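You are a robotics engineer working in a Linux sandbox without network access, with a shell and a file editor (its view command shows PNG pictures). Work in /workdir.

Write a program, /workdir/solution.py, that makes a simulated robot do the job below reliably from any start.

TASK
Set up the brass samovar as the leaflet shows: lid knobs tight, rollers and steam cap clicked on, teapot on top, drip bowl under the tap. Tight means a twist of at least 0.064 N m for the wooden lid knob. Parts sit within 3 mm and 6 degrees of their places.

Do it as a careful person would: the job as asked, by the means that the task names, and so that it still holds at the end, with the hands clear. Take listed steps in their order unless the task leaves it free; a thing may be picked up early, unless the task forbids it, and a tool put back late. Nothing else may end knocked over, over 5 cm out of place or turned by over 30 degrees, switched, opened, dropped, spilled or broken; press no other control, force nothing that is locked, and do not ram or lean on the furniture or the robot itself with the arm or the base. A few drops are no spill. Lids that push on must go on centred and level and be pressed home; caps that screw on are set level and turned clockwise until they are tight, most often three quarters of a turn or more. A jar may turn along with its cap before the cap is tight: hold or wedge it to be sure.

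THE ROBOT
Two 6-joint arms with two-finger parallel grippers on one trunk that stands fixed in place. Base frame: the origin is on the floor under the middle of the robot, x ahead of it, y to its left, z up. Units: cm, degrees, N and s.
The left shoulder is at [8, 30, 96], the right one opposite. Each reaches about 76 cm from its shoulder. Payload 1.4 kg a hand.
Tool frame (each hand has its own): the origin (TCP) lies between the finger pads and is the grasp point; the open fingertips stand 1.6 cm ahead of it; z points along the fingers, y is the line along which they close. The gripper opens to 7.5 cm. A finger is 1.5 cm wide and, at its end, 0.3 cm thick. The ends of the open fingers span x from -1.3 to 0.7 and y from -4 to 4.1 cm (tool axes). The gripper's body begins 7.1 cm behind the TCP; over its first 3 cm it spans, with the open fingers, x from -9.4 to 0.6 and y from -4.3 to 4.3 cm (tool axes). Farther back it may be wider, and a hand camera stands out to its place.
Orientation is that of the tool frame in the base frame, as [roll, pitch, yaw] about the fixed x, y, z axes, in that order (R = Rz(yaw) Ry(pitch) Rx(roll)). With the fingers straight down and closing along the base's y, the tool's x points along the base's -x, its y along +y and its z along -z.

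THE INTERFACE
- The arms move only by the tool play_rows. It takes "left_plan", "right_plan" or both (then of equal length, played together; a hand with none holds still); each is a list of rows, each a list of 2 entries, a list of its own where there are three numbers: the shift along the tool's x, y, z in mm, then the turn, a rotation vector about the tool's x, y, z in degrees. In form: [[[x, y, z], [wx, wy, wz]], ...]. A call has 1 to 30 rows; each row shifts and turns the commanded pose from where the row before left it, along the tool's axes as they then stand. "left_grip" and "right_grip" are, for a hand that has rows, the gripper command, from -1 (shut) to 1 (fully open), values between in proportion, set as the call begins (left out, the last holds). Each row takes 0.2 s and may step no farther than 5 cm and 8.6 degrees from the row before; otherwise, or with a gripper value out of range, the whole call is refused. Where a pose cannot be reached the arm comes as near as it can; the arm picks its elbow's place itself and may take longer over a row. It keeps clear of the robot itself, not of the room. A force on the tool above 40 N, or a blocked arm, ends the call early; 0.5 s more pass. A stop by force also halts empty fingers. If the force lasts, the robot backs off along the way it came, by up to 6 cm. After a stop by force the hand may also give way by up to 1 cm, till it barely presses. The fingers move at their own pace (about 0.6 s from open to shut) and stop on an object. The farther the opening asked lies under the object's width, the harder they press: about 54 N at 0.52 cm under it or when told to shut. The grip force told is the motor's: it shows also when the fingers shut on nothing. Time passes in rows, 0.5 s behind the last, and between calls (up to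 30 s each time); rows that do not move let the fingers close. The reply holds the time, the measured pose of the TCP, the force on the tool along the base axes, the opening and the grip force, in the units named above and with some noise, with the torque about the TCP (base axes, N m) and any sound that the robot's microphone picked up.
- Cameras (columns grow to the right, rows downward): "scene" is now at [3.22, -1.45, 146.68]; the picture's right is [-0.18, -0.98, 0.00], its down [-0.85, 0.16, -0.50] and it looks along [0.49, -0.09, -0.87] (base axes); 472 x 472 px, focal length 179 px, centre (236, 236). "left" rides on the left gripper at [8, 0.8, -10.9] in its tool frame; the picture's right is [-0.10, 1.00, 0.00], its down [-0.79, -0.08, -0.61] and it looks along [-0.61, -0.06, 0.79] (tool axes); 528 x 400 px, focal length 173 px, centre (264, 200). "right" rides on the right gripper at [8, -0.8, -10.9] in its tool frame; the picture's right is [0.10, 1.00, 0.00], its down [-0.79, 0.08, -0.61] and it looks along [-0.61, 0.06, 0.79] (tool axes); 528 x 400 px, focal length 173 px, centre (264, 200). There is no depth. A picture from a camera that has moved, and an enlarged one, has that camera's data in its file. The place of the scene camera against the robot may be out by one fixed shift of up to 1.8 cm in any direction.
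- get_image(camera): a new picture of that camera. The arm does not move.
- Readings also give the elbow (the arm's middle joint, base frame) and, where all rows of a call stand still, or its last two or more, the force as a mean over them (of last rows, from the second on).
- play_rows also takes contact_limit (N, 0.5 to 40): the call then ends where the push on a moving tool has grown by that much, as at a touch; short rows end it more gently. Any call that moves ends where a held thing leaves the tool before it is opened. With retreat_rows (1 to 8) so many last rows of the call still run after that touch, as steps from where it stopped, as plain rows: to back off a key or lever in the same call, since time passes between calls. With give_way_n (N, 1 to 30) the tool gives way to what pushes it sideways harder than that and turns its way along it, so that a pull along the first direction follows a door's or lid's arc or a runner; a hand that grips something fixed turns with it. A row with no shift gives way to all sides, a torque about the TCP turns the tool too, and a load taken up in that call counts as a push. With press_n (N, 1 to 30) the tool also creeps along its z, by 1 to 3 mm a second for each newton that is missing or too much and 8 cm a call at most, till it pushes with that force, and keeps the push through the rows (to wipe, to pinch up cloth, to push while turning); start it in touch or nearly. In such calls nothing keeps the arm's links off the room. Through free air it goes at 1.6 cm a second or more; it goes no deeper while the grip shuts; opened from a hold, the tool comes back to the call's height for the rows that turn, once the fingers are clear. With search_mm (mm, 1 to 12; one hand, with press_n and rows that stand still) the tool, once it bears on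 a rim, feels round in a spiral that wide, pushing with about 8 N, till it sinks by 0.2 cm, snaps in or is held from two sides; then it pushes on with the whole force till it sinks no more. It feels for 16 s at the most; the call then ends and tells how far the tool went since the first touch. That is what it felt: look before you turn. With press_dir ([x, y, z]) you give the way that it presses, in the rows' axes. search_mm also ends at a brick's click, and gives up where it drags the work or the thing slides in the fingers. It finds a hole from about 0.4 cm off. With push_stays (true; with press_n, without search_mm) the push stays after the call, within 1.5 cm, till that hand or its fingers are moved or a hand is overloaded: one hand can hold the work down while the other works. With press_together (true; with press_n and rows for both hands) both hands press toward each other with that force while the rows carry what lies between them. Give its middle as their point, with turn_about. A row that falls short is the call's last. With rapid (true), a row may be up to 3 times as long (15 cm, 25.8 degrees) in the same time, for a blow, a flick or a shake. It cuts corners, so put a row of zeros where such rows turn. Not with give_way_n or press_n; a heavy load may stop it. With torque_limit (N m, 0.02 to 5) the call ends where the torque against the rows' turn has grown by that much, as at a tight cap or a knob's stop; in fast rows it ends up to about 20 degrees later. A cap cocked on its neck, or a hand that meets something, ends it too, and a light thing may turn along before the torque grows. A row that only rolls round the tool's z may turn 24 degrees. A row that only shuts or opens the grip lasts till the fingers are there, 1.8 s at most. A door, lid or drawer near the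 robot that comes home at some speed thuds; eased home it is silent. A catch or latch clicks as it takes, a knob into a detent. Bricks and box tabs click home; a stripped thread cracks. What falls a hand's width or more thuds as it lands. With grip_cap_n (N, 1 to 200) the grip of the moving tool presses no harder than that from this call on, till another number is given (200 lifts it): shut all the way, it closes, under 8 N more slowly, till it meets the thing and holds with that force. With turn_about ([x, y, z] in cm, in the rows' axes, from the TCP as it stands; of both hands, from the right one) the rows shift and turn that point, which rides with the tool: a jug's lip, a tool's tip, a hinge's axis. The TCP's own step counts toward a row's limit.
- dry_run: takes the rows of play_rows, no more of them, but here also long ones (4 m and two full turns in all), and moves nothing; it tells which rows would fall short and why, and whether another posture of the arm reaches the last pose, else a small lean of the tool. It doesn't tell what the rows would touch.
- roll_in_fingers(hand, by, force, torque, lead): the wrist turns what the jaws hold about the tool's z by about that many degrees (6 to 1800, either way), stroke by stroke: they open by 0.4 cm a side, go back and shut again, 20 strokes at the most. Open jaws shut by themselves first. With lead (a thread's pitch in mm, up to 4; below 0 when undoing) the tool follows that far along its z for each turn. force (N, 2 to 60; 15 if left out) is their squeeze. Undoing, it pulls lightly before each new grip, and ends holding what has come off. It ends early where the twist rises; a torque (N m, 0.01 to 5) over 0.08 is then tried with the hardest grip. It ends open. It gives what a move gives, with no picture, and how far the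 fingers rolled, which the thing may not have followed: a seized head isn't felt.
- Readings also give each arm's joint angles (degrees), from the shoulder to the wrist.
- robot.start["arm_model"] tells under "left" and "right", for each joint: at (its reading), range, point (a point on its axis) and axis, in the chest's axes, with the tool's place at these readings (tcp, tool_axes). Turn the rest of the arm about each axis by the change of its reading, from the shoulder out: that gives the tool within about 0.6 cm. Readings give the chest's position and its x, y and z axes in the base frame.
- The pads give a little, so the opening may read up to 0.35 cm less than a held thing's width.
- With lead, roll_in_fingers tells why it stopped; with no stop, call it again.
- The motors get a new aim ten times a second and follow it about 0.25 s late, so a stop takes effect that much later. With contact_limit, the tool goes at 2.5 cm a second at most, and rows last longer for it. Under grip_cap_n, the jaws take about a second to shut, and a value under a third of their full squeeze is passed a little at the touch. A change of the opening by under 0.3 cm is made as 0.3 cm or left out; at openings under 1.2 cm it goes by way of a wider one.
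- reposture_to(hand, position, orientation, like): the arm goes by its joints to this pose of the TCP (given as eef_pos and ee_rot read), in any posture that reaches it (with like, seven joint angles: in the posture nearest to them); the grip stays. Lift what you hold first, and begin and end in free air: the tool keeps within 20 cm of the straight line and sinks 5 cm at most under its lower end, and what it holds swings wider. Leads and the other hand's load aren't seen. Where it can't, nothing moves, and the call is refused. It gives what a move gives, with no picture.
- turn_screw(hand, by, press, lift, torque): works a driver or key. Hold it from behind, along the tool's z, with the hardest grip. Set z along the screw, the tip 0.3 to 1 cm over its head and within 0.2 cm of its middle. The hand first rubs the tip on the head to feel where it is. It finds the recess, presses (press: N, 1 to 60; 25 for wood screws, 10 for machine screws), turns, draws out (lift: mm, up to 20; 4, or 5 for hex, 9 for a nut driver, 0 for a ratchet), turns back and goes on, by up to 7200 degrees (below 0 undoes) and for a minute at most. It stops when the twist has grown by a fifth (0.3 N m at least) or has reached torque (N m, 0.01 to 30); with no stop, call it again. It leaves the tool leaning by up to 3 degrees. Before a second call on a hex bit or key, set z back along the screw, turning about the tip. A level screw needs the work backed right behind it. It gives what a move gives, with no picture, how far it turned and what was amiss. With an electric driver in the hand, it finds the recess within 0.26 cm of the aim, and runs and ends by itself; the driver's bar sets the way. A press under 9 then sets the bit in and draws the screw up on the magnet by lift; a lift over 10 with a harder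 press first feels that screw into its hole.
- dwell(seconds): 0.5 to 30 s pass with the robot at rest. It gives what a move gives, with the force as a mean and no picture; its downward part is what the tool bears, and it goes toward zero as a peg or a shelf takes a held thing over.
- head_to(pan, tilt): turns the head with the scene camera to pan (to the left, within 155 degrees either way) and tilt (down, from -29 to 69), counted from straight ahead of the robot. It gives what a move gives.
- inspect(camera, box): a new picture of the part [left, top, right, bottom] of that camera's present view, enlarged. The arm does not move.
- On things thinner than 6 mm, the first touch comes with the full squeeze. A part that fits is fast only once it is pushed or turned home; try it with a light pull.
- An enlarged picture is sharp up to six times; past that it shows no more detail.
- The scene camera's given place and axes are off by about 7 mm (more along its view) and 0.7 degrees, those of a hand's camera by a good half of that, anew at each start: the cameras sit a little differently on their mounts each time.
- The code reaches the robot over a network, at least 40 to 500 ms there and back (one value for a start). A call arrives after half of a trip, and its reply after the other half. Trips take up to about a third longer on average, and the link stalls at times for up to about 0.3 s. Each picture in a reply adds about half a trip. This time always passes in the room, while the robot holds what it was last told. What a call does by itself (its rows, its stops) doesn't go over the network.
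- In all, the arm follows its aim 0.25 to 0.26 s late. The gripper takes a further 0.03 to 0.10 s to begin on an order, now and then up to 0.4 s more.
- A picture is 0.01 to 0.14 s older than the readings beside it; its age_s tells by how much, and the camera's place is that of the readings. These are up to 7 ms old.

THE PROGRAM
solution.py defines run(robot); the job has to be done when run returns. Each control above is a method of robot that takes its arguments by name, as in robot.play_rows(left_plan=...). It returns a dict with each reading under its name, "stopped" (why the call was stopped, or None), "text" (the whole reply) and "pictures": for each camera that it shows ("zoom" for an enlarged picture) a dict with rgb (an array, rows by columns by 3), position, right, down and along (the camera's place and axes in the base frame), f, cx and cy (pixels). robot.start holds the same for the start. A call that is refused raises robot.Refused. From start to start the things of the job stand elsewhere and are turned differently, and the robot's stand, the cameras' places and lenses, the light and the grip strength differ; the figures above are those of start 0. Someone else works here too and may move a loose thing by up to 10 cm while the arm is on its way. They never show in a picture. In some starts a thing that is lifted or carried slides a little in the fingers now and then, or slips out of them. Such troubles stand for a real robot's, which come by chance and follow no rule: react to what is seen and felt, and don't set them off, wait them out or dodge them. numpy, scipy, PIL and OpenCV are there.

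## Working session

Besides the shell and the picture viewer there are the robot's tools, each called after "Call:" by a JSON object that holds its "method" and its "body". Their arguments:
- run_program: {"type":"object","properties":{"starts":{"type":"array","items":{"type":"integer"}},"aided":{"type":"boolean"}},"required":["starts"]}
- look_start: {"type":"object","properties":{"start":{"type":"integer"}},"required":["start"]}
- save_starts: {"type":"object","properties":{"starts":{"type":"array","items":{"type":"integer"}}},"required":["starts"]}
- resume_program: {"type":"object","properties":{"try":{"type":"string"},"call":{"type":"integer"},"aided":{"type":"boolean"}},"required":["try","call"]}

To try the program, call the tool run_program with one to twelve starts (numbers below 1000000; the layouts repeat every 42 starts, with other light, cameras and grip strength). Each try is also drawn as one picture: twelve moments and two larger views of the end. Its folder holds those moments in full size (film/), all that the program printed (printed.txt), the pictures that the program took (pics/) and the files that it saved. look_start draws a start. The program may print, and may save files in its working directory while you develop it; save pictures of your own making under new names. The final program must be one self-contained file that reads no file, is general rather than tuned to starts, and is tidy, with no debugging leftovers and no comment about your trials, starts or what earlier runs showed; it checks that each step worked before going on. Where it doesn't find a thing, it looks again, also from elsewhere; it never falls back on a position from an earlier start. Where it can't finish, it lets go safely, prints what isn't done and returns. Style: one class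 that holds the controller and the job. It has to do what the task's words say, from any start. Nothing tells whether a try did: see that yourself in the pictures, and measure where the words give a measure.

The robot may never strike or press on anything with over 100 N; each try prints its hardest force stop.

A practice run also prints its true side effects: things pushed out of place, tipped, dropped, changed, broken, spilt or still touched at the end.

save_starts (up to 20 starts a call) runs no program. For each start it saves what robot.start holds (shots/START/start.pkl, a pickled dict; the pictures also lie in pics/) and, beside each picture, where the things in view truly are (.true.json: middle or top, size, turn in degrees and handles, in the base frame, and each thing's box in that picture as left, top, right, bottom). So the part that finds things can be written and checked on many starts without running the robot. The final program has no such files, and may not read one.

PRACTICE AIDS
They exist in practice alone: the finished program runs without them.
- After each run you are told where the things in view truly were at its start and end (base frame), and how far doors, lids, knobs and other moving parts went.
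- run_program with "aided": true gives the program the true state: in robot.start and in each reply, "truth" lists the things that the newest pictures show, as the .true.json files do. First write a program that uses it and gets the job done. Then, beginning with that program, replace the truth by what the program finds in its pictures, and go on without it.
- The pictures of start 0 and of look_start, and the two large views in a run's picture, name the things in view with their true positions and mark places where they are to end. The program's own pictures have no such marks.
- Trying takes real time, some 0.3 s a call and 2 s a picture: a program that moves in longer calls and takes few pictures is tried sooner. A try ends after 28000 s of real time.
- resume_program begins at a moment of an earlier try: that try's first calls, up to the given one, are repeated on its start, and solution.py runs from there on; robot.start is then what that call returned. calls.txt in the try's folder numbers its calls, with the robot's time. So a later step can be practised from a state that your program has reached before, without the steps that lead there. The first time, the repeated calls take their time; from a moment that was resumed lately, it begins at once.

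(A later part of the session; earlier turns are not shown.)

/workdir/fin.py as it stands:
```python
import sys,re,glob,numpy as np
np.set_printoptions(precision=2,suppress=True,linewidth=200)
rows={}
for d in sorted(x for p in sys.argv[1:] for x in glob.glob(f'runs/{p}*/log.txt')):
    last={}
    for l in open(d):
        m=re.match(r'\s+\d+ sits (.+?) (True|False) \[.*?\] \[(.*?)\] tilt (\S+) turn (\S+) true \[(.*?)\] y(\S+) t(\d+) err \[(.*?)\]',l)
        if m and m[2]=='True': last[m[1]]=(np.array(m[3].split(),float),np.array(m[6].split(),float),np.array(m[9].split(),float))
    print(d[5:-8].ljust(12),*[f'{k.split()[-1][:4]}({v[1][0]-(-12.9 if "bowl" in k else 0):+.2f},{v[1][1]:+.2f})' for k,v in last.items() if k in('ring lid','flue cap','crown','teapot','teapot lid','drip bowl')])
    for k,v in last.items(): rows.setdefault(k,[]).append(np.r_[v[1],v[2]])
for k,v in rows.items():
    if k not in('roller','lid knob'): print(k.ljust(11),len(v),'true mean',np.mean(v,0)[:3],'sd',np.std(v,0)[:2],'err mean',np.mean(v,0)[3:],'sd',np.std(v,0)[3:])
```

Call:
{"method": "run_program", "body": {"starts": [8,9,10,12,13,14,17,43,60,53], "aided": true}}

```text
start 8: the program ran to its end; ended at 1911 s after 1148 calls; force stops 0; side effects: none; picture: runs/042_start8/film.png
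truly, at the start (base frame, cm): brass charcoal samovar middle [48.5, -3.2, 84.3], turned -90.0 degrees; brass ring lid middle [44.6, 17.0, 76.2], turned 21.0 degrees; brass tap key middle [58.4, 30.3, 77.0], turned 61.0 degrees; flue cap middle [49.3, -23.9, 76.2], turned 180.0 degrees; brass crown middle [37.6, -29.4, 78.0], turned -34.0 degrees; little blue teapot middle [46.3, -47.1, 78.0], turned -32.0 degrees; little teapot lid middle [56.9, -25.9, 75.4], turned -105.0 degrees; brass drip bowl middle [49.3, -31.7, 76.5], turned 180.0 degrees; wooden lid knob middle [28.9, 31.2, 75.2], turned -137.0 degrees; wooden handle roller middle [38.1, 28.3, 75.8], turned 91.0 degrees; wooden lid knob middle [38.7, 44.1, 75.2], turned -136.0 degrees; wooden handle roller middle [47.9, 28.5, 75.8], turned 91.0 degrees; small steam cap middle [45.3, -18.7, 75.7], turned 180.0 degrees; dark green enamel board middle [43.5, -30.5, 74.5], turned 180.0 degrees; striped cutting board middle [43.0, 23.2, 75.3], turned 1.0 degrees
truly, at the end (base frame, cm): brass charcoal samovar middle [48.6, -3.3, 84.3], turned -89.0 degrees; brass ring lid middle [52.0, -3.3, 91.8], turned -90.0 degrees; brass tap key middle [42.2, -3.4, 84.6], turned 90.0 degrees; brass crown middle [52.1, -3.3, 94.7], turned 27.0 degrees; little blue teapot middle [52.1, -3.3, 100.5], turned -89.0 degrees; little teapot lid middle [52.1, -3.3, 104.5], turned -62.0 degrees; brass drip bowl middle [39.1, -3.6, 75.5], turned -165.0 degrees; wooden lid knob middle [52.0, 1.3, 92.9], turned 102.0 degrees; wooden handle roller middle [51.8, 6.1, 89.0], turned 90.0 degrees; wooden lid knob middle [52.0, -7.9, 92.9], turned -122.0 degrees; wooden handle roller middle [52.1, -12.7, 89.0], turned 91.0 degrees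; small steam cap middle [47.4, -3.3, 92.5], turned -144.0 degrees
truly, parts that move: noodle machine crank turns from 0 (shut) to 360 (open) degrees: 0 at the start, 0 to 0 on the way, 0 at the end
calls 1148 t 1911 real 3448 troubles 1 | The samovar is set up.

start 9: the program ran to its end; ended at 5063 s after 2383 calls; force stops 0; side effects: none; picture: runs/042_start9/film.png
truly, at the start (base frame, cm): brass charcoal samovar middle [42.5, -14.2, 84.3], turned -89.0 degrees; brass ring lid middle [40.0, 8.3, 76.2], turned 20.0 degrees; brass tap key middle [47.9, 30.7, 77.0], turned 168.0 degrees; flue cap middle [44.3, -33.9, 76.2], turned 180.0 degrees; brass crown middle [33.5, -38.9, 78.0], turned 180.0 degrees; little blue teapot middle [32.6, -57.4, 78.0], turned 142.0 degrees; little teapot lid middle [52.2, -36.8, 75.4], turned -68.0 degrees; brass drip bowl middle [44.3, -41.7, 76.5], turned 180.0 degrees; wooden lid knob middle [24.3, 15.3, 75.2], turned 93.0 degrees; wooden handle roller middle [33.7, 19.7, 75.8], turned 90.0 degrees; wooden lid knob middle [24.4, 1.9, 75.2], turned 99.0 degrees; wooden handle roller middle [43.5, 19.7, 75.8], turned 90.0 degrees; small steam cap middle [40.3, -28.7, 75.7], turned 180.0 degrees; dark green enamel board middle [38.5, -40.5, 74.5], turned 180.0 degrees; striped cutting board middle [38.5, 14.5, 75.3], turned 0.0 degrees
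truly, at the end (base frame, cm): brass charcoal samovar middle [42.5, -14.2, 84.3], turned -89.0 degrees; brass ring lid middle [37.1, 7.2, 76.2], turned -119.0 degrees; brass tap key middle [47.9, 30.7, 77.0], turned 168.0 degrees; flue cap middle [44.3, -33.9, 76.2], turned 180.0 degrees; brass crown middle [33.5, -38.9, 78.0], turned 180.0 degrees; little blue teapot middle [32.6, -57.4, 78.0], turned 142.0 degrees; little teapot lid middle [52.2, -36.8, 75.4], turned -68.0 degrees; brass drip bowl middle [44.3, -41.7, 76.5], turned 180.0 degrees; wooden handle roller middle [39.5, -6.0, 74.8], turned -64.0 degrees; wooden lid knob middle [24.4, 1.9, 75.2], turned 99.0 degrees; wooden handle roller middle [45.7, -4.7, 89.0], turned 91.0 degrees; dark green enamel board middle [38.5, -40.5, 74.5], turned 180.0 degrees
truly, parts that move: noodle machine crank turns from 0 (shut) to 360 (open) degrees: 0 at the start, 0 to 0 on the way, 0 at the end
calls 2383 t 5063 real 6101 troubles 15 | STOPPED AT DEV LIMIT

start 10: the program ran to its end; ended at 3365 s after 1822 calls; force stops 0; side effects: none; picture: runs/042_start10/film.png
truly, at the start (base frame, cm): brass charcoal samovar middle [54.8, -8.5, 84.3], turned -92.0 degrees; brass ring lid middle [50.0, 13.3, 76.2], turned 20.0 degrees; brass tap key middle [55.9, 38.2, 77.0], turned 137.0 degrees; flue cap middle [56.3, -23.7, 76.2], turned 80.0 degrees; brass crown middle [43.5, -33.9, 78.0], turned 180.0 degrees; little blue teapot middle [45.3, -54.5, 77.5], turned 13.0 degrees; little teapot lid middle [37.7, -23.1, 76.2], turned 141.0 degrees; brass drip bowl middle [57.1, -40.8, 76.5], turned -72.0 degrees; wooden lid knob middle [35.9, 36.7, 75.2], turned 66.0 degrees; wooden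 handle roller middle [43.7, 24.7, 75.8], turned 90.0 degrees; wooden lid knob middle [43.0, 34.8, 75.2], turned 135.0 degrees; wooden handle roller middle [53.5, 24.7, 75.8], turned 90.0 degrees; small steam cap middle [48.1, -26.4, 75.7], turned -4.0 degrees; striped cutting board middle [48.5, 19.5, 75.3], turned 0.0 degrees; dark green enamel board middle [48.5, -35.5, 74.5], turned 180.0 degrees
truly, at the end (base frame, cm): brass charcoal samovar middle [52.9, -9.5, 84.3], turned -83.0 degrees; brass ring lid middle [56.4, -9.1, 91.8], turned -84.0 degrees; brass tap key middle [46.6, -10.3, 84.6], turned 96.0 degrees; flue cap middle [56.3, -9.0, 95.2], turned 28.0 degrees; brass crown middle [56.4, -9.0, 94.7], turned 154.0 degrees; little blue teapot middle [56.5, -9.1, 100.5], turned -83.0 degrees; little teapot lid middle [56.5, -9.0, 104.5], turned 84.0 degrees; brass drip bowl middle [43.4, -10.7, 75.5], turned -176.0 degrees; wooden lid knob middle [55.9, -4.5, 92.9], turned 96.0 degrees; wooden handle roller middle [57.4, -18.4, 89.0], turned -83.0 degrees; wooden lid knob middle [56.9, -13.6, 92.9], turned 115.0 degrees; wooden handle roller middle [55.1, 0.2, 89.0], turned -82.0 degrees; small steam cap middle [51.8, -9.6, 92.5], turned 38.0 degrees
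truly, parts that move: noodle machine crank turns from 0 (shut) to 360 (open) degrees: 0 at the start, 0 to 0 on the way, 0 at the end
calls 1822 t 3365 real 5127 troubles 15 | STOPPED AT DEV LIMIT

start 12: the program ran to its end; ended at 2134 s after 1417 calls; force stops 0; side effects: none; picture: runs/042_start12/film.png
truly, at the start (base frame, cm): brass charcoal samovar middle [52.9, -7.6, 84.3], turned -88.0 degrees; brass ring lid middle [49.3, 13.3, 76.2], turned 21.0 degrees; brass tap key middle [60.5, 26.1, 77.0], turned -57.0 degrees; flue cap middle [54.3, -28.9, 76.2], turned 180.0 degrees; brass crown middle [42.9, -34.7, 78.0], turned 45.0 degrees; little blue teapot middle [52.7, -52.3, 78.0], turned -52.0 degrees; little teapot lid middle [36.9, -14.3, 75.4], turned 158.0 degrees; brass drip bowl middle [54.3, -36.7, 76.5], turned 180.0 degrees; wooden lid knob middle [33.9, 31.9, 75.2], turned 61.0 degrees; wooden handle roller middle [42.7, 24.5, 75.8], turned 91.0 degrees; wooden lid knob middle [48.4, 31.6, 76.2], turned -34.0 degrees; wooden handle roller middle [52.5, 24.8, 75.8], turned 91.0 degrees; small steam cap middle [46.2, -26.6, 75.7], turned 30.0 degrees; striped cutting board middle [47.6, 19.5, 75.3], turned 1.0 degrees; dark green enamel board middle [48.5, -35.5, 74.5], turned 180.0 degrees
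truly, at the end (base frame, cm): brass charcoal samovar middle [53.2, -7.5, 84.3], turned -91.0 degrees; brass ring lid middle [56.5, -7.6, 91.8], turned -92.0 degrees; brass tap key middle [46.9, -7.4, 84.6], turned -92.0 degrees; brass crown middle [56.6, -7.6, 94.7], turned 33.0 degrees; little blue teapot middle [56.7, -7.5, 100.5], turned -91.0 degrees; little teapot lid middle [56.8, -7.5, 104.5], turned -146.0 degrees; brass drip bowl middle [43.7, -7.4, 75.5], turned -151.0 degrees; wooden lid knob middle [56.4, -12.2, 92.9], turned 67.0 degrees; wooden handle roller middle [56.7, 1.9, 89.0], turned 89.0 degrees; wooden lid knob middle [56.7, -3.0, 92.9], turned -25.0 degrees; wooden handle roller middle [56.5, -16.9, 89.0], turned -90.0 degrees
truly, parts that move: noodle machine crank turns from 0 (shut) to 360 (open) degrees: 0 at the start, 0 to 0 on the way, 0 at the end
calls 1417 t 2134 real 3692 troubles 7 | The samovar is set up.

start 13: the program ran to its end; ended at 2518 s after 1282 calls; force stops 0; side effects: none; picture: runs/042_start13/film.png
truly, at the start (base frame, cm): brass charcoal samovar middle [54.2, -8.0, 84.3], turned -92.0 degrees; brass ring lid middle [50.0, 13.3, 76.2], turned 20.0 degrees; brass tap key middle [58.2, 39.5, 77.0], turned -72.0 degrees; flue cap middle [54.3, -28.9, 76.2], turned 180.0 degrees; brass crown middle [43.5, -33.9, 78.0], turned 180.0 degrees; little blue teapot middle [49.4, -54.7, 77.5], turned 41.0 degrees; little teapot lid middle [35.9, -14.1, 75.4], turned 11.0 degrees; brass drip bowl middle [55.2, -38.3, 76.5], turned -61.0 degrees; wooden lid knob middle [63.8, 25.1, 75.2], turned 161.0 degrees; wooden handle roller middle [43.7, 24.7, 75.8], turned 90.0 degrees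; wooden lid knob middle [48.0, 38.7, 75.2], turned 31.0 degrees; wooden handle roller middle [55.8, 25.5, 75.8], turned -116.0 degrees; small steam cap middle [49.3, -27.0, 75.7], turned 75.0 degrees; dark green enamel board middle [48.5, -35.5, 74.5], turned 180.0 degrees; striped cutting board middle [48.5, 19.5, 75.3], turned 0.0 degrees
truly, at the end (base frame, cm): brass charcoal samovar middle [54.2, -8.1, 84.3], turned -92.0 degrees; brass ring lid middle [57.6, -8.2, 91.8], turned -92.0 degrees; brass tap key middle [47.8, -7.9, 84.6], turned -92.0 degrees; brass crown middle [57.6, -8.2, 94.7], turned -169.0 degrees; little blue teapot middle [57.7, -8.3, 100.5], turned -93.0 degrees; little teapot lid middle [57.8, -8.3, 104.5], turned -24.0 degrees; brass drip bowl middle [44.8, -7.7, 75.5], turned 179.0 degrees; wooden lid knob middle [57.7, -3.6, 92.9], turned 166.0 degrees; wooden handle roller middle [57.9, 1.2, 89.0], turned 88.0 degrees; wooden lid knob middle [57.5, -12.8, 92.9], turned 116.0 degrees; wooden handle roller middle [57.3, -17.6, 89.0], turned -92.0 degrees; small steam cap middle [53.0, -8.1, 92.5], turned 119.0 degrees
truly, parts that move: noodle machine crank turns from 0 (shut) to 360 (open) degrees: 0 at the start, 0 to 0 on the way, 0 at the end
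calls 1282 t 2518 real 3994 troubles 1 | The samovar is set up.

start 14: the program ran to its end; ended at 2649 s after 1356 calls; force stops 0; side effects: none; picture: runs/042_start14/film.png
truly, at the start (base frame, cm): brass charcoal samovar middle [47.6, -13.1, 84.3], turned -98.0 degrees; brass ring lid middle [45.0, 8.3, 76.2], turned 20.0 degrees; brass tap key middle [35.0, 31.7, 77.0], turned 10.0 degrees; flue cap middle [50.9, -29.2, 76.2], turned 106.0 degrees; brass crown middle [39.7, -43.5, 78.0], turned 102.0 degrees; little blue teapot middle [40.1, -57.9, 77.5], turned -10.0 degrees; little teapot lid middle [57.3, -44.3, 75.4], turned -117.0 degrees; brass drip bowl middle [49.3, -41.7, 76.5], turned 180.0 degrees; wooden lid knob middle [55.8, 27.2, 75.2], turned 118.0 degrees; wooden handle roller middle [38.7, 19.7, 75.8], turned 90.0 degrees; wooden lid knob middle [50.8, 34.0, 75.2], turned 86.0 degrees; wooden handle roller middle [48.5, 19.7, 75.8], turned 90.0 degrees; small steam cap middle [45.3, -28.7, 75.7], turned 180.0 degrees; striped cutting board middle [43.5, 14.5, 75.3], turned 0.0 degrees; dark green enamel board middle [43.5, -40.5, 74.5], turned 180.0 degrees
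truly, at the end (base frame, cm): brass charcoal samovar middle [48.5, -12.4, 84.3], turned -103.0 degrees; brass ring lid middle [51.8, -13.1, 91.8], turned -104.0 degrees; brass tap key middle [42.2, -10.9, 84.6], turned 77.0 degrees; brass crown middle [51.7, -13.2, 94.7], turned 48.0 degrees; little blue teapot middle [51.8, -13.2, 100.5], turned -104.0 degrees; little teapot lid middle [51.9, -13.2, 104.5], turned -29.0 degrees; brass drip bowl middle [39.4, -10.2, 75.5], turned 59.0 degrees; wooden lid knob middle [52.9, -8.7, 92.9], turned 117.0 degrees; wooden handle roller middle [49.7, -22.3, 89.0], turned 77.0 degrees; wooden lid knob middle [50.6, -17.6, 92.9], turned 118.0 degrees; wooden handle roller middle [54.0, -4.0, 89.0], turned 76.0 degrees; small steam cap middle [47.3, -12.0, 92.5], turned -150.0 degrees; dark green enamel board middle [43.5, -40.5, 74.5], turned 180.0 degrees
truly, parts that move: noodle machine crank turns from 0 (shut) to 360 (open) degrees: 0 at the start, 0 to 0 on the way, 0 at the end
calls 1356 t 2648 real 4148 troubles 1 | The samovar is set up.

start 17: the program ran to its end; ended at 215 s after 164 calls; force stops 0; side effects: none; picture: runs/042_start17/film.png
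truly, at the start (base frame, cm): brass charcoal samovar middle [48.1, -9.0, 84.3], turned -93.0 degrees; brass ring lid middle [50.0, 12.3, 76.2], turned 20.0 degrees; brass tap key middle [50.6, 37.3, 77.0], turned -17.0 degrees; flue cap middle [53.9, -28.8, 76.2], turned -179.0 degrees; brass crown middle [43.2, -33.9, 78.0], turned -179.0 degrees; little blue teapot middle [43.3, -53.0, 77.5], turned -24.0 degrees; little teapot lid middle [42.9, -24.7, 76.4], turned -179.0 degrees; brass drip bowl middle [54.0, -36.6, 76.5], turned -179.0 degrees; wooden lid knob middle [38.7, 28.4, 76.2], turned 167.0 degrees; wooden handle roller middle [43.8, 23.7, 75.8], turned 90.0 degrees; wooden lid knob middle [63.9, 27.8, 75.2], turned -169.0 degrees; wooden handle roller middle [53.6, 23.7, 75.8], turned 90.0 degrees; small steam cap middle [49.9, -23.6, 75.7], turned -179.0 degrees; dark green enamel board middle [48.2, -35.4, 74.5], turned -179.0 degrees; striped cutting board middle [48.6, 18.5, 75.3], turned 0.0 degrees
truly, at the end (base frame, cm): brass charcoal samovar middle [48.1, -9.0, 84.3], turned -93.0 degrees; brass ring lid middle [50.0, 12.3, 76.2], turned 20.0 degrees; brass tap key middle [50.6, 37.3, 77.0], turned -17.0 degrees; flue cap middle [53.9, -28.8, 76.2], turned -179.0 degrees; brass crown middle [43.2, -33.9, 78.0], turned -179.0 degrees; little blue teapot middle [43.3, -53.0, 77.5], turned -24.0 degrees; little teapot lid middle [42.9, -24.7, 76.4], turned -179.0 degrees; brass drip bowl middle [54.0, -36.6, 76.5], turned -179.0 degrees; wooden lid knob middle [38.7, 28.4, 76.2], turned 167.0 degrees; wooden handle roller middle [52.0, 0.2, 89.0], turned 86.0 degrees; wooden lid knob middle [63.9, 27.8, 75.2], turned -169.0 degrees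; wooden handle roller middle [53.6, 23.7, 75.8], turned 90.0 degrees; small steam cap middle [49.9, -23.6, 75.7], turned -179.0 degrees
calls 164 t 215 real 356 troubles 15 | STOPPED AT DEV LIMIT

start 43: the program ran to its end; ended at 2271 s after 1350 calls; force stops 0; side effects: none; picture: runs/042_start43/film.png
truly, at the start (base frame, cm): brass charcoal samovar middle [51.8, -13.5, 84.3], turned -85.0 degrees; brass ring lid middle [49.2, 8.1, 76.2], turned 19.0 degrees; brass tap key middle [41.3, 30.1, 77.0], turned 11.0 degrees; flue cap middle [56.0, -30.3, 76.2], turned -52.0 degrees; brass crown middle [43.5, -38.9, 78.0], turned 180.0 degrees; little blue teapot middle [49.2, -53.7, 78.5], turned -7.0 degrees; little teapot lid middle [35.7, -15.2, 75.4], turned -11.0 degrees; brass drip bowl middle [57.1, -43.6, 76.5], turned -16.0 degrees; wooden lid knob middle [51.3, 31.6, 75.2], turned 145.0 degrees; wooden handle roller middle [43.0, 19.6, 75.8], turned 89.0 degrees; wooden lid knob middle [46.8, 26.8, 76.2], turned -56.0 degrees; wooden handle roller middle [52.8, 19.5, 75.8], turned 89.0 degrees; small steam cap middle [50.3, -28.7, 75.7], turned 180.0 degrees; striped cutting board middle [47.8, 14.3, 75.3], turned -1.0 degrees; dark green enamel board middle [48.5, -40.5, 74.5], turned 180.0 degrees
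truly, at the end (base frame, cm): brass charcoal samovar middle [51.4, -13.3, 84.3], turned -87.0 degrees; brass ring lid middle [54.8, -13.2, 91.8], turned -87.0 degrees; brass tap key middle [45.0, -13.7, 84.6], turned 93.0 degrees; brass crown middle [54.8, -13.2, 94.7], turned -59.0 degrees; little blue teapot middle [54.7, -13.2, 100.5], turned -86.0 degrees; little teapot lid middle [54.8, -13.2, 104.5], turned -42.0 degrees; brass drip bowl middle [41.8, -13.7, 75.5], turned -157.0 degrees; wooden lid knob middle [54.6, -8.6, 92.9], turned 131.0 degrees; wooden handle roller middle [54.3, -3.8, 89.0], turned 93.0 degrees; wooden lid knob middle [55.0, -17.8, 92.9], turned -160.0 degrees; wooden handle roller middle [55.2, -22.6, 89.0], turned 93.0 degrees; small steam cap middle [50.2, -13.4, 92.5], turned -144.0 degrees
truly, parts that move: noodle machine crank turns from 0 (shut) to 360 (open) degrees: 0 at the start, 0 to 0 on the way, 0 at the end
calls 1350 t 2271 real 3725 troubles 1 | The samovar is set up.

start 60: the program ran to its end; ended at 2985 s after 1615 calls; force stops 1, the hardest at 74 N; side effects: none; picture: runs/042_start60/film.png
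truly, at the start (base frame, cm): brass charcoal samovar middle [49.9, -2.9, 84.3], turned -89.0 degrees; brass ring lid middle [45.0, 18.3, 76.2], turned 20.0 degrees; brass tap key middle [30.5, 38.2, 74.7], turned -132.0 degrees; flue cap middle [49.8, -23.1, 76.2], turned 178.0 degrees; brass crown middle [38.8, -27.7, 78.0], turned 178.0 degrees; little blue teapot middle [43.8, -47.8, 77.5], turned 152.0 degrees; little teapot lid middle [33.5, -12.0, 75.4], turned 106.0 degrees; brass drip bowl middle [49.4, -30.9, 76.5], turned 178.0 degrees; wooden lid knob middle [58.3, 34.7, 75.2], turned 92.0 degrees; wooden handle roller middle [38.7, 29.7, 75.8], turned 90.0 degrees; wooden lid knob middle [55.3, 34.8, 75.0], turned 78.0 degrees; wooden handle roller middle [48.5, 29.7, 75.8], turned 90.0 degrees; small steam cap middle [46.0, -17.8, 75.7], turned 178.0 degrees; striped cutting board middle [43.5, 24.5, 75.3], turned 0.0 degrees; dark green enamel board middle [43.7, -29.5, 74.5], turned 178.0 degrees
truly, at the end (base frame, cm): brass charcoal samovar middle [49.8, -2.5, 84.3], turned -96.0 degrees; brass ring lid middle [53.1, -2.8, 91.8], turned -97.0 degrees; brass tap key middle [43.4, -1.7, 84.6], turned 85.0 degrees; brass crown middle [53.1, -2.9, 94.7], turned 172.0 degrees; little blue teapot middle [53.2, -2.8, 100.5], turned -96.0 degrees; little teapot lid middle [53.3, -2.8, 104.5], turned 74.0 degrees; brass drip bowl middle [40.3, -1.5, 75.5], turned 46.0 degrees; wooden lid knob middle [53.7, 1.8, 92.9], turned 55.0 degrees; wooden handle roller middle [52.2, -12.2, 89.0], turned -96.0 degrees; wooden lid knob middle [52.5, -7.4, 92.9], turned 98.0 degrees; wooden handle roller middle [54.2, 6.5, 89.0], turned 83.0 degrees; small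 steam cap middle [48.5, -2.2, 92.5], turned -158.0 degrees
truly, parts that move: noodle machine crank turns from 0 (shut) to 360 (open) degrees: 0 at the start, 0 to 0 on the way, 0 at the end
calls 1615 t 2985 real 4707 troubles 4 | The samovar is set up.

start 53: the program ran to its end; ended at 3695 s after 2295 calls; force stops 1, the hardest at 40 N; side effects: none; picture: runs/042_start53/film.png
truly, at the start (base frame, cm): brass charcoal samovar middle [59.3, -2.9, 84.3], turned -87.0 degrees; brass ring lid middle [55.0, 18.3, 76.2], turned 20.0 degrees; brass tap key middle [41.5, 39.9, 74.7], turned 96.0 degrees; flue cap middle [59.3, -23.9, 76.2], turned 180.0 degrees; brass crown middle [47.9, -33.3, 78.0], turned 70.0 degrees; little blue teapot middle [53.6, -48.0, 77.9], turned 3.0 degrees; little teapot lid middle [42.7, -6.2, 75.4], turned 48.0 degrees; brass drip bowl middle [59.3, -31.7, 76.5], turned 180.0 degrees; wooden lid knob middle [39.2, 42.4, 75.2], turned -141.0 degrees; wooden handle roller middle [48.7, 29.7, 75.8], turned 90.0 degrees; wooden lid knob middle [65.1, 34.3, 75.1], turned -90.0 degrees; wooden handle roller middle [58.5, 29.7, 75.8], turned 90.0 degrees; striped cutting board middle [53.5, 24.5, 75.3], turned 0.0 degrees; dark green enamel board middle [53.5, -30.5, 74.5], turned 180.0 degrees
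truly, at the end (base frame, cm): brass charcoal samovar middle [59.0, -3.0, 84.3], turned -87.0 degrees; brass ring lid middle [62.5, -2.8, 91.8], turned -90.0 degrees; brass tap key middle [52.6, -3.3, 84.6], turned -85.0 degrees; brass crown middle [62.5, -2.7, 94.7], turned 132.0 degrees; little blue teapot middle [62.5, -2.8, 100.5], turned -86.0 degrees; little teapot lid middle [62.6, -2.8, 104.5], turned 37.0 degrees; brass drip bowl middle [49.6, -3.3, 75.5], turned 66.0 degrees; wooden lid knob middle [62.5, 1.8, 92.9], turned 155.0 degrees; wooden handle roller middle [61.9, 6.6, 89.0], turned 93.0 degrees; wooden lid knob middle [62.5, -7.4, 92.9], turned -39.0 degrees; wooden handle roller middle [62.9, -12.2, 89.0], turned 93.0 degrees
truly, parts that move: noodle machine crank turns from 0 (shut) to 360 (open) degrees: 0 at the start, 0 to 0 on the way, 0 at the end
calls 2295 t 3695 real 5937 troubles 12 | The samovar is set up.
```

```bash
cd /workdir; grep Trouble runs/042_start*/log.txt | cut -c1-220; python3 fin.py 042
```

```text
runs/042_start10/log.txt:Trouble 392: something has fallen.
runs/042_start10/log.txt:Trouble 454: the left roller does not sit right.
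runs/042_start10/log.txt:Trouble 468: the handle roller is not where it seemed.
runs/042_start10/log.txt:Trouble 943: stopped in row 3 (right hand): the held thing left the tool; the commanded pose is now the measured one.
runs/042_start10/log.txt:Trouble 1469: the drip bowl does not sit right.
runs/042_start10/log.txt:Trouble 1556: the drip bowl does not sit right.
runs/042_start10/log.txt:Trouble 1581: the teapot does not sit right.
runs/042_start10/log.txt:Trouble 1721: the teapot does not sit right.
runs/042_start10/log.txt:Trouble 1727: no hand finds a place to look from.
runs/042_start10/log.txt:Trouble 1746: no clear way for the right arm.
runs/042_start10/log.txt:Trouble 1800: no hand finds a place to look from.
runs/042_start10/log.txt:Trouble 1805: no hand finds a place to look from.
runs/042_start10/log.txt:Trouble 1810: no hand finds a place to look from.
runs/042_start10/log.txt:Trouble 1815: no hand finds a place to look from.
runs/042_start10/log.txt:Trouble 1820: no hand finds a place to look from.
runs/042_start12/log.txt:Trouble 36: the handle roller is not where it seemed.
runs/042_start12/log.txt:Trouble 120: the handle roller is not where it seemed.
runs/042_start12/log.txt:Trouble 144: the handle roller is not where it seemed.
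runs/042_start12/log.txt:Trouble 168: the handle roller is not where it seemed.
runs/042_start12/log.txt:Trouble 192: the handle roller is not where it seemed.
runs/042_start12/log.txt:Trouble 215: the handle roller is not where it seemed.
runs/042_start12/log.txt:Trouble 238: the handle roller is not where it seemed.
runs/042_start13/log.txt:Trouble 89: the handle roller is not where it seemed.
runs/042_start14/log.txt:Trouble 1130: the teapot does not sit right.
runs/042_start17/log.txt:Trouble 89: no hand finds a place to look from.
runs/042_start17/log.txt:Trouble 95: no hand finds a place to look from.
runs/042_start17/log.txt:Trouble 101: no hand finds a place to look from.
runs/042_start17/log.txt:Trouble 107: no hand finds a place to look from.
runs/042_start17/log.txt:Trouble 112: no hand finds a place to look from.
runs/042_start17/log.txt:Trouble 117: no hand finds a place to look from.
runs/042_start17/log.txt:Trouble 122: no hand finds a place to look from.
runs/042_start17/log.txt:Trouble 127: no hand finds a place to look from.
runs/042_start17/log.txt:Trouble 132: no hand finds a place to look from.
runs/042_start17/log.txt:Trouble 137: no hand finds a place to look from.
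runs/042_start17/log.txt:Trouble 142: no hand finds a place to look from.
runs/042_start17/log.txt:Trouble 147: no hand finds a place to look from.
runs/042_start17/log.txt:Trouble 152: no hand finds a place to look from.
runs/042_start17/log.txt:Trouble 157: no hand finds a place to look from.
runs/042_start17/log.txt:Trouble 162: no hand finds a place to look from.
runs/042_start43/log.txt:Trouble 1230: the drip bowl does not sit right.
runs/042_start53/log.txt:Trouble 843: stopped in row 3 (left hand): the held thing left the tool; the commanded pose is now the measured one.
runs/042_start53/log.txt:Trouble 914: stopped in row 4 (left hand): the held thing left the tool; the commanded pose is now the measured one.
runs/042_start53/log.txt:Trouble 1007: stopped in row 3 (left hand): the held thing left the tool; the commanded pose is now the measured one.
runs/042_start53/log.txt:Trouble 1096: stopped in row 3 (left hand): the held thing left the tool; the commanded pose is now the measured one.
runs/042_start53/log.txt:Trouble 1168: stopped in row 5 (left hand): the held thing left the tool; the commanded pose is now the measured one.
runs/042_start53/log.txt:Trouble 1547: stopped in row 2 (right hand): the force on the tool passed its limit at 40 N (the readings are from after the stop); the commanded pose is now the measured one.
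runs/042_start53/log.txt:Trouble 2032: the drip bowl does not sit right.
runs/042_start53/log.txt:Trouble 2057: no hand finds a place to look from.
runs/042_start53/log.txt:Trouble 2062: no hand finds a place to look from.
runs/042_start53/log.txt:Trouble 2209: the drip bowl has slid in the fingers.
runs/042_start53/log.txt:Trouble 2275: no hand finds a place to look from.
runs/042_start53/log.txt:Trouble 2280: no hand finds a place to look from.
runs/042_start60/log.txt:Trouble 529: stopped in row 3 (left hand): the held thing left the tool; the commanded pose is now the measured one.
runs/042_start60/log.txt:Trouble 572: stopped in row 10 (right hand): the force on the tool passed its limit at 74 N (the readings are from after the stop); the commanded pose is now the measured one.
runs/042_start60/log.txt:Trouble 1229: the crown is not where it seemed.
runs/042_start60/log.txt:Trouble 1484: the drip bowl does not sit right.
runs/042_start8/log.txt:Trouble 953: the teapot does not sit right.
runs/042_start9/log.txt:Trouble 127: the handle roller is not where it seemed.
runs/042_start9/log.txt:Trouble 299: no grip gets hold of the handle roller.
runs/042_start9/log.txt:Trouble 464: no grip gets hold of the handle roller.
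runs/042_start9/log.txt:Trouble 642: no grip gets hold of the handle roller.
runs/042_start9/log.txt:Trouble 814: no grip gets hold of the handle roller.
runs/042_start9/log.txt:Trouble 869: stopped in row 8 (right hand): the held thing left the tool; the commanded pose is now the measured one.
runs/042_start9/log.txt:Trouble 1056: no grip gets hold of the handle roller.
runs/042_start9/log.txt:Trouble 1217: no grip gets hold of the handle roller.
runs/042_start9/log.txt:Trouble 1387: no grip gets hold of the handle roller.
runs/042_start9/log.txt:Trouble 1518: stopped in row 7 (right hand): the held thing left the tool; the commanded pose is now the measured one.
runs/042_start9/log.txt:Trouble 1698: no grip gets hold of the handle roller.
runs/042_start9/log.txt:Trouble 1877: no grip gets hold of the handle roller.
runs/042_start9/log.txt:Trouble 2054: no grip gets hold of the handle roller.
runs/042_start9/log.txt:Trouble 2219: no grip gets hold of the handle roller.
runs/042_start9/log.txt:Trouble 2379: no grip gets hold of the handle roller.
042_start10  lid(+0.13,+0.07) cap(+0.04,+0.08) crow(+0.02,-0.02) teap(+0.22,-0.04) lid(+0.33,+0.05) bowl(-0.08,-0.03)
042_start12  lid(-0.10,-0.04) cap(+0.10,+0.06) crow(+0.00,-0.04) teap(+0.10,+0.06) lid(+0.20,+0.06) bowl(+0.00,-0.07)
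042_start13  lid(+0.00,+0.02) cap(-0.00,+0.12) crow(+0.10,+0.02) teap(+0.10,-0.08) lid(+0.20,-0.07) bowl(+0.09,+0.07)
042_start14  lid(-0.03,+0.06) cap(-0.00,-0.04) crow(-0.10,-0.06) teap(-0.00,-0.04) lid(+0.09,-0.01) bowl(+0.14,+0.10)
042_start17 
042_start43  lid(+0.00,-0.08) cap(-0.00,-0.18) crow(+0.00,-0.08) teap(-0.10,-0.07) lid(+0.00,-0.08) bowl(-0.11,+0.10)
042_start53  lid(+0.11,+0.02) cap(+0.11,+0.12) crow(+0.01,+0.02) teap(+0.11,+0.02) lid(+0.21,+0.01) bowl(+0.10,+0.19)
042_start60  lid(-0.09,+0.05) cap(+0.01,+0.06) crow(-0.08,-0.05) teap(+0.01,+0.06) lid(+0.11,+0.07) bowl(-0.05,+0.00)
042_start8   lid(-0.00,-0.06) cap(-0.00,-0.16) crow(+0.10,-0.06) teap(+0.10,-0.06) lid(+0.10,-0.06) bowl(+0.00,-0.13)
042_start9  
handle roller 10 true mean [-0.01 -3.77 15.  ] sd [0.03 8.64] err mean [ 0.03  0.   -0.01] sd [0.05 0.06 0.03]
tap key     8 true mean [-9.8   0.01 10.6 ] sd [0.05 0.05] err mean [ 0.05 -0.03  0.11] sd [0.05 0.08 0.03]
ring lid    8 true mean [ 0.    0.01 17.8 ] sd [0.08 0.05] err mean [ 0.07 -0.01  0.03] sd [0.07 0.06 0.04]
steam cap   8 true mean [-4.58  0.1  18.5 ] sd [0.07 0.12] err mean [ 0.    0.   -0.01] sd [0.   0.05 0.03]
flue cap    8 true mean [ 0.03  0.01 21.2 ] sd [0.04 0.11] err mean [-0.01  0.03  0.03] sd [0.09 0.07 0.04]
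crown       8 true mean [ 0.01 -0.03 20.7 ] sd [0.07 0.03] err mean [ 0.03  0.01 -0.01] sd [0.07 0.03 0.03]
teapot      8 true mean [ 0.07 -0.02 26.5 ] sd [0.09 0.05] err mean [0.09 0.19 0.  ] sd [0.16 0.06 0.12]
teapot lid  8 true mean [ 0.16 -0.   30.5 ] sd [0.09 0.06] err mean [ 0.07 -0.01  0.07] sd [0.08 0.03 0.1 ]
drip bowl   8 true mean [-12.89   0.03   1.5 ] sd [0.08 0.1 ] err mean [ 0.01 -0.04  0.  ] sd [0.06 0.05 0.05]
```

```bash
cd /workdir; awk -v a=70 -v b=104 '{n=($1=="CK"||$1=="Trouble")?$2+0:$1+0} n>=a&&n<=b' runs/042_start17/log.txt | cut -c1-260; cat src/j_look.py
```

```text
  70 bed True [-0.07 -0.01 -0.01] tilt 0.8
  74 HEARD snap [np.float64(10.0), np.float64(0.0)]
  82 sits handle roller True [0.72, 0.7, 0.71] [ 0.   -0.03 -0.01] tilt 0.5 turn 0.0 true [ 0.01  9.39 15.  ] y86 t15 err [-0. -0. -0.]
CK 83 left roller t=147 cpu=33
  89 examine failed at [ 75.  -68.8  75.1]
Trouble 89: no hand finds a place to look from.
  95 examine failed at [ 75.  -68.8  75.1]
Trouble 95: no hand finds a place to look from.
  101 examine failed at [ 75.  -68.8  75.1]
Trouble 101: no hand finds a place to look from.

    # ------------------------------------------------------------ looking with the hands

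    def picture(self, arm, focus=None, radius=0.0):
        """A new picture from a hand's camera, or the head's if there is no arm; enlarged if there is a focus."""
        name, camera = (arm.name, arm.camera) if arm else ('scene', self.head)
        if focus is None:
            data = self.robot.get_image(camera=name)['pictures'][name]
        else:
            lens = Picture(self.robot.start['pictures'][name], camera)
            pixel, depth = lens.project(focus)
            half = np.clip(radius * lens.f / depth / lens.size[1], 1 / 12, 1 / 2) * lens.size
            pixel = np.clip(pixel, half, lens.size - half)
            data = self.enlarged(name, np.r_[pixel - half, pixel + half])
        screens = [self.leaflet] + [frame for each in self.arms for frame in (each.hand, *each.fingers)]
        screens += [limb for each in self.arms if each is not arm for limb in each.limbs]
        picture = Picture(data, camera, self.fixtures[:4] + self.parts, screens)
        picture.cast = self.casts.get(camera, picture.cast)
        return picture

    def watchers(self, focus):
        """The arms whose cameras are near a place and face it."""
        spots = [apply(inv(arm.camera.world), focus) for arm in self.arms]
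        return [arm for arm, spot in zip(self.arms, spots)
                if norm(spot) < 40 and (abs(spot[:2]) < spot[2] * np.array([1.3, 1])).all()]

    def views(self, focus, radius, count=3):
        """Enlarged pictures from the hands that face a place, and from the head if they are fewer than the count."""
        return [self.picture(arm, focus, radius) for arm in [*self.watchers(focus), None][:count]]

    def calibrate(self, arm):
        """Finds the hand's camera against its own fingers, and then the hand against the table."""
        pictures = []
        for opening, position, lean in ((3.0, (28, 28, 106), 8), (7.5, (30, 16, 102), 22)):
            R = turn(Z * -15 * arm.side) @ turn(Y * (180 - lean))
            self.travel(arm, pose(np.multiply(position, [1, arm.side, 1]), R), opening, 4)
            pictures.append(self.picture(arm, apply(arm.hand.T, -Z), 4.5))
            pictures[-1].things = [Frame(finger.T, finger.shape, arm.hand) for finger in arm.fingers]
            pictures[-1].screens = []
        given, doubt = arm.camera.T, [0.45, 0.45, 0.45, 0.4, 0.4, 0.4]
        search(pictures, arm.camera, doubt, (0.3, 0.15, 0.08), 1500)
        fit(pictures, {arm.camera: doubt}, (0.1, 0.06, 0.04), {arm.camera: given})
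        if np.mean([picture.support(finger)[0] for picture in pictures for finger in picture.things]) < 0.45:
            raise Failed(f'the {arm.name} camera does not show its fingers')
        self.casts[arm.camera] = self.colour_cast(self.register(arm, (1.2, 0.7, 0.4, 0.2)))

    def track_samovar(self):
        """Finds by the head how far the samovar has slid, which it does easily."""
        picture, start = self.picture(None, self.samovar.middle, 15), self.samovar.T
        picture.things, picture.screens = [self.samovar], picture.screens + self.parts
        if picture.support(self.samovar)[1] < 250:
            return
        found, doubt = [(0.35, start)], np.array([0.4, 0.4, 0, 0, 0, 1.5])
        for extent in (0, 3, 11):
            self.samovar.T = start
            moves = grid_moves(start, (extent, extent, 0, 0, 0, 6 * extent ** 0.5), (0.5, 0.5, 1, 1, 1, 3))
            snap([picture], self.samovar, moves, 0.4)
            guess = self.samovar.T
            search([picture], self.samovar, doubt, (0.3, 0.3, 0.15), 600)
            fit([picture], {self.samovar: 0.7 * doubt}, (0.15, 0.1, 0.06), {self.samovar: guess})
            found.append((picture.support(self.samovar)[0], self.samovar.T))
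            if found[-1][0] > 0.56:
                break
        self.samovar.T = max(found, key=first)[1]
        if self.samovar.T is start:
            raise Failed('the samovar is not where it was')

    def register(self, arm, slacks=(0.4, 0.2)):
        """Learns where the hand truly is from its whole picture, and returns that."""
        picture = self.picture(arm)
        picture.screens += self.parts + [self.table]
        picture.things = self.fixtures[:3]
        doubt = arm.hand_doubt()
        search([picture], arm.hand, doubt, slacks, 1000 * len(slacks))
        picture.things = self.fixtures[:4]
        if len(slacks) > 2:
            snap([picture], self.table, grid_moves(self.table.T, (14, 0, 0, 0, 0, 0), (0.2, 1, 1, 1, 1, 1)), 0.3)
        fitted = fit([picture], {arm.hand: doubt, self.table: [0.2, 0.1, 0, 0, 0, 0.1]}, (0.3, 0.15, 0.08),
                     {arm.hand: arm.expected})
        arm.learn(fitted[arm.hand])
        return picture

    def viewpoint(self, arm, probes, rises, distances, avoid=None, posture=None):
        """A clear pose of the tool whose camera sees the probes, from higher and farther if need be; or None.

        It looks across the direction to avoid, and leaves the other arm room to get to the posture.
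        """
        n, focus, tree = 2000, probes.mean(0), self.obstacles()
        for more in range(3):
            rise = RANDOM.uniform(rises[0], min(rises[1] + 15 * more, 85), n)
            far = RANDOM.uniform(distances[0], distances[1] + 4 * more, n)
            azimuth = heading(focus - arm.shoulder) + RANDOM.uniform(-100, 100, n)
            sight = joint(focus, 2, azimuth) @ joint((0, 0, 0), 1, rise) @ pose(R=np.c_[Y, Z, X])
            cameras = sight @ joint((0, 0, 0), 2, RANDOM.uniform(-25, 25, n)) @ joint((0, 0, 0), 0, -RANDOM.uniform(16, 34, n))
            cameras[:, :3, 3] -= far[:, None] * sight[:, :3, 2]
            tools = cameras @ inv(arm.camera.T)
            q = arm.reach(tools)
            costs = far / 25 + norm(q - arm.q, axis=1) / 400
            if avoid is not None:
                costs += 2 * np.sin(np.radians(azimuth - heading(avoid) + 90)) ** 2
            good = np.flatnonzero(arm.room(q) > 6)
            good = good[np.argsort(costs[good])]
            if len(good):
                good = good[np.minimum(self.path_clearance(arm, q[good], tree), self.apart(arm, q[good], posture)) > 1.9][:50]
            if len(good) > 4:
                break
        if not len(good):
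            return None
        other = self.other(arm)
        screens = [self.samovar, self.leaflet, other.hand, *other.fingers, *other.limbs]
        screens += [part for part in self.parts if part.seat or norm(part.middle - focus) > 1]
        for k in good:
            costs[k] += 3 * hidden_by(screens, cameras[k, :3, 3], probes).mean()
        return tools[good[costs[good].argmin()]]

    def observe(self, pictures, free, slacks=(0.2, 0.1, 0.05), priors=None):
        """Fits the free things and the cameras that took the pictures. The arms learn from it; the head stays."""
        arms = [arm for arm in self.arms if any(picture.camera is arm.camera for picture in pictures)]
        free = {**free, **{arm.hand: arm.hand_doubt() for arm in arms}, self.head: [0.02, 0.02, 0.02, 0.05, 0.05, 0.02]}
        head = self.head.T
        fitted = fit(pictures, free, slacks, priors)
        self.head.T = head
        for arm in arms:
            arm.learn(fitted[arm.hand])

    def recognise(self, pictures, part):
        """Tries every way in which the part may rest near its place, keeps the best, and returns its score."""
        kind, middle = part.kind, part.middle
        spots = middle + 0.2 * (np.stack(np.mgrid[:15, :15, :1], -1).reshape(-1, 3) - [7, 7, 0])
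        spots[:, 2] = self.floor(spots)
        views = [picture.cut(middle, kind.shape.reach + 2, [part], 2) for picture in pictures]
        starts = [part.T]
        for tilt in () if self.aloft(part) else self.rests(kind):
            found = []
            for yaw in kind.yaws(tilt, 360 if kind is LID else 15):
                part.T = shifted(kind.resting(tilt, yaw), spots.mean(0))
                found.append((snap(views, part, untwist(np.c_[spots - spots.mean(0), 0 * spots]), 0.12), part.T))
            starts += [T for _, T in sorted(found, key=first, reverse=True)[:3]]
        found = []
        for part.T in starts:
            found.append((self.refine(pictures, part), part.T))
        score, part.T = max(found, key=first)
        return score

    def refute(self, part):
        self.forget(part)
        self.refuted.append(part)
        raise Failed(f'the {part.kind.name} is not where it seemed')

    def examine(self, part):
        """Takes a close look at a loose part from above."""
        arm = self.look_at(apply(part.T, part.shape.surface[::40]), (40, 60), (19, 25))
        pictures = [self.picture(each, part.middle, part.shape.reach + 2) for each in (arm, None)]
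        if self.recognise(pictures, part) < 0.3:
            self.refute(part)
        part.examined = True
        return pictures

    def look_at(self, probes, rises, distances):
        """Takes a hand, the nearer if it can, to look at the probes, and returns its arm."""
        for arm in self.arms[::-1 if probes[:, 1].mean() < 0 else 1]:
            self.park(self.other(arm))
            tool = self.viewpoint(arm, probes, rises, distances)
            if tool is not None:
                self.travel(arm, tool, pace=4)
                self.register(arm)
                return arm
        raise Failed('no hand finds a place to look from')

    def loose(self, kind):
        """The loose parts of a kind. If none is known, the hands look over the table for one."""
        x, y = self.samovar.T[:2, 3]
        for spot in ((x - 9, y - 28), (x - 9, y + 28), (x - 20, y), (x + 2, y - 15), (x + 2, y + 15), (30, -48), (30, 45), None):
            found = [part for part in self.parts if part.kind is kind and not part.seat]
            if found:
                return found
            self.fallen.add(kind)
            if spot:
                self.find_parts(self.mosaic(self.look_at(np.array([[*spot, TABLE_HEIGHT + 2]]), (45, 75), (24, 30))))
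        self.refuted = []
        raise Missing(f'no {kind.name} is in sight')
```

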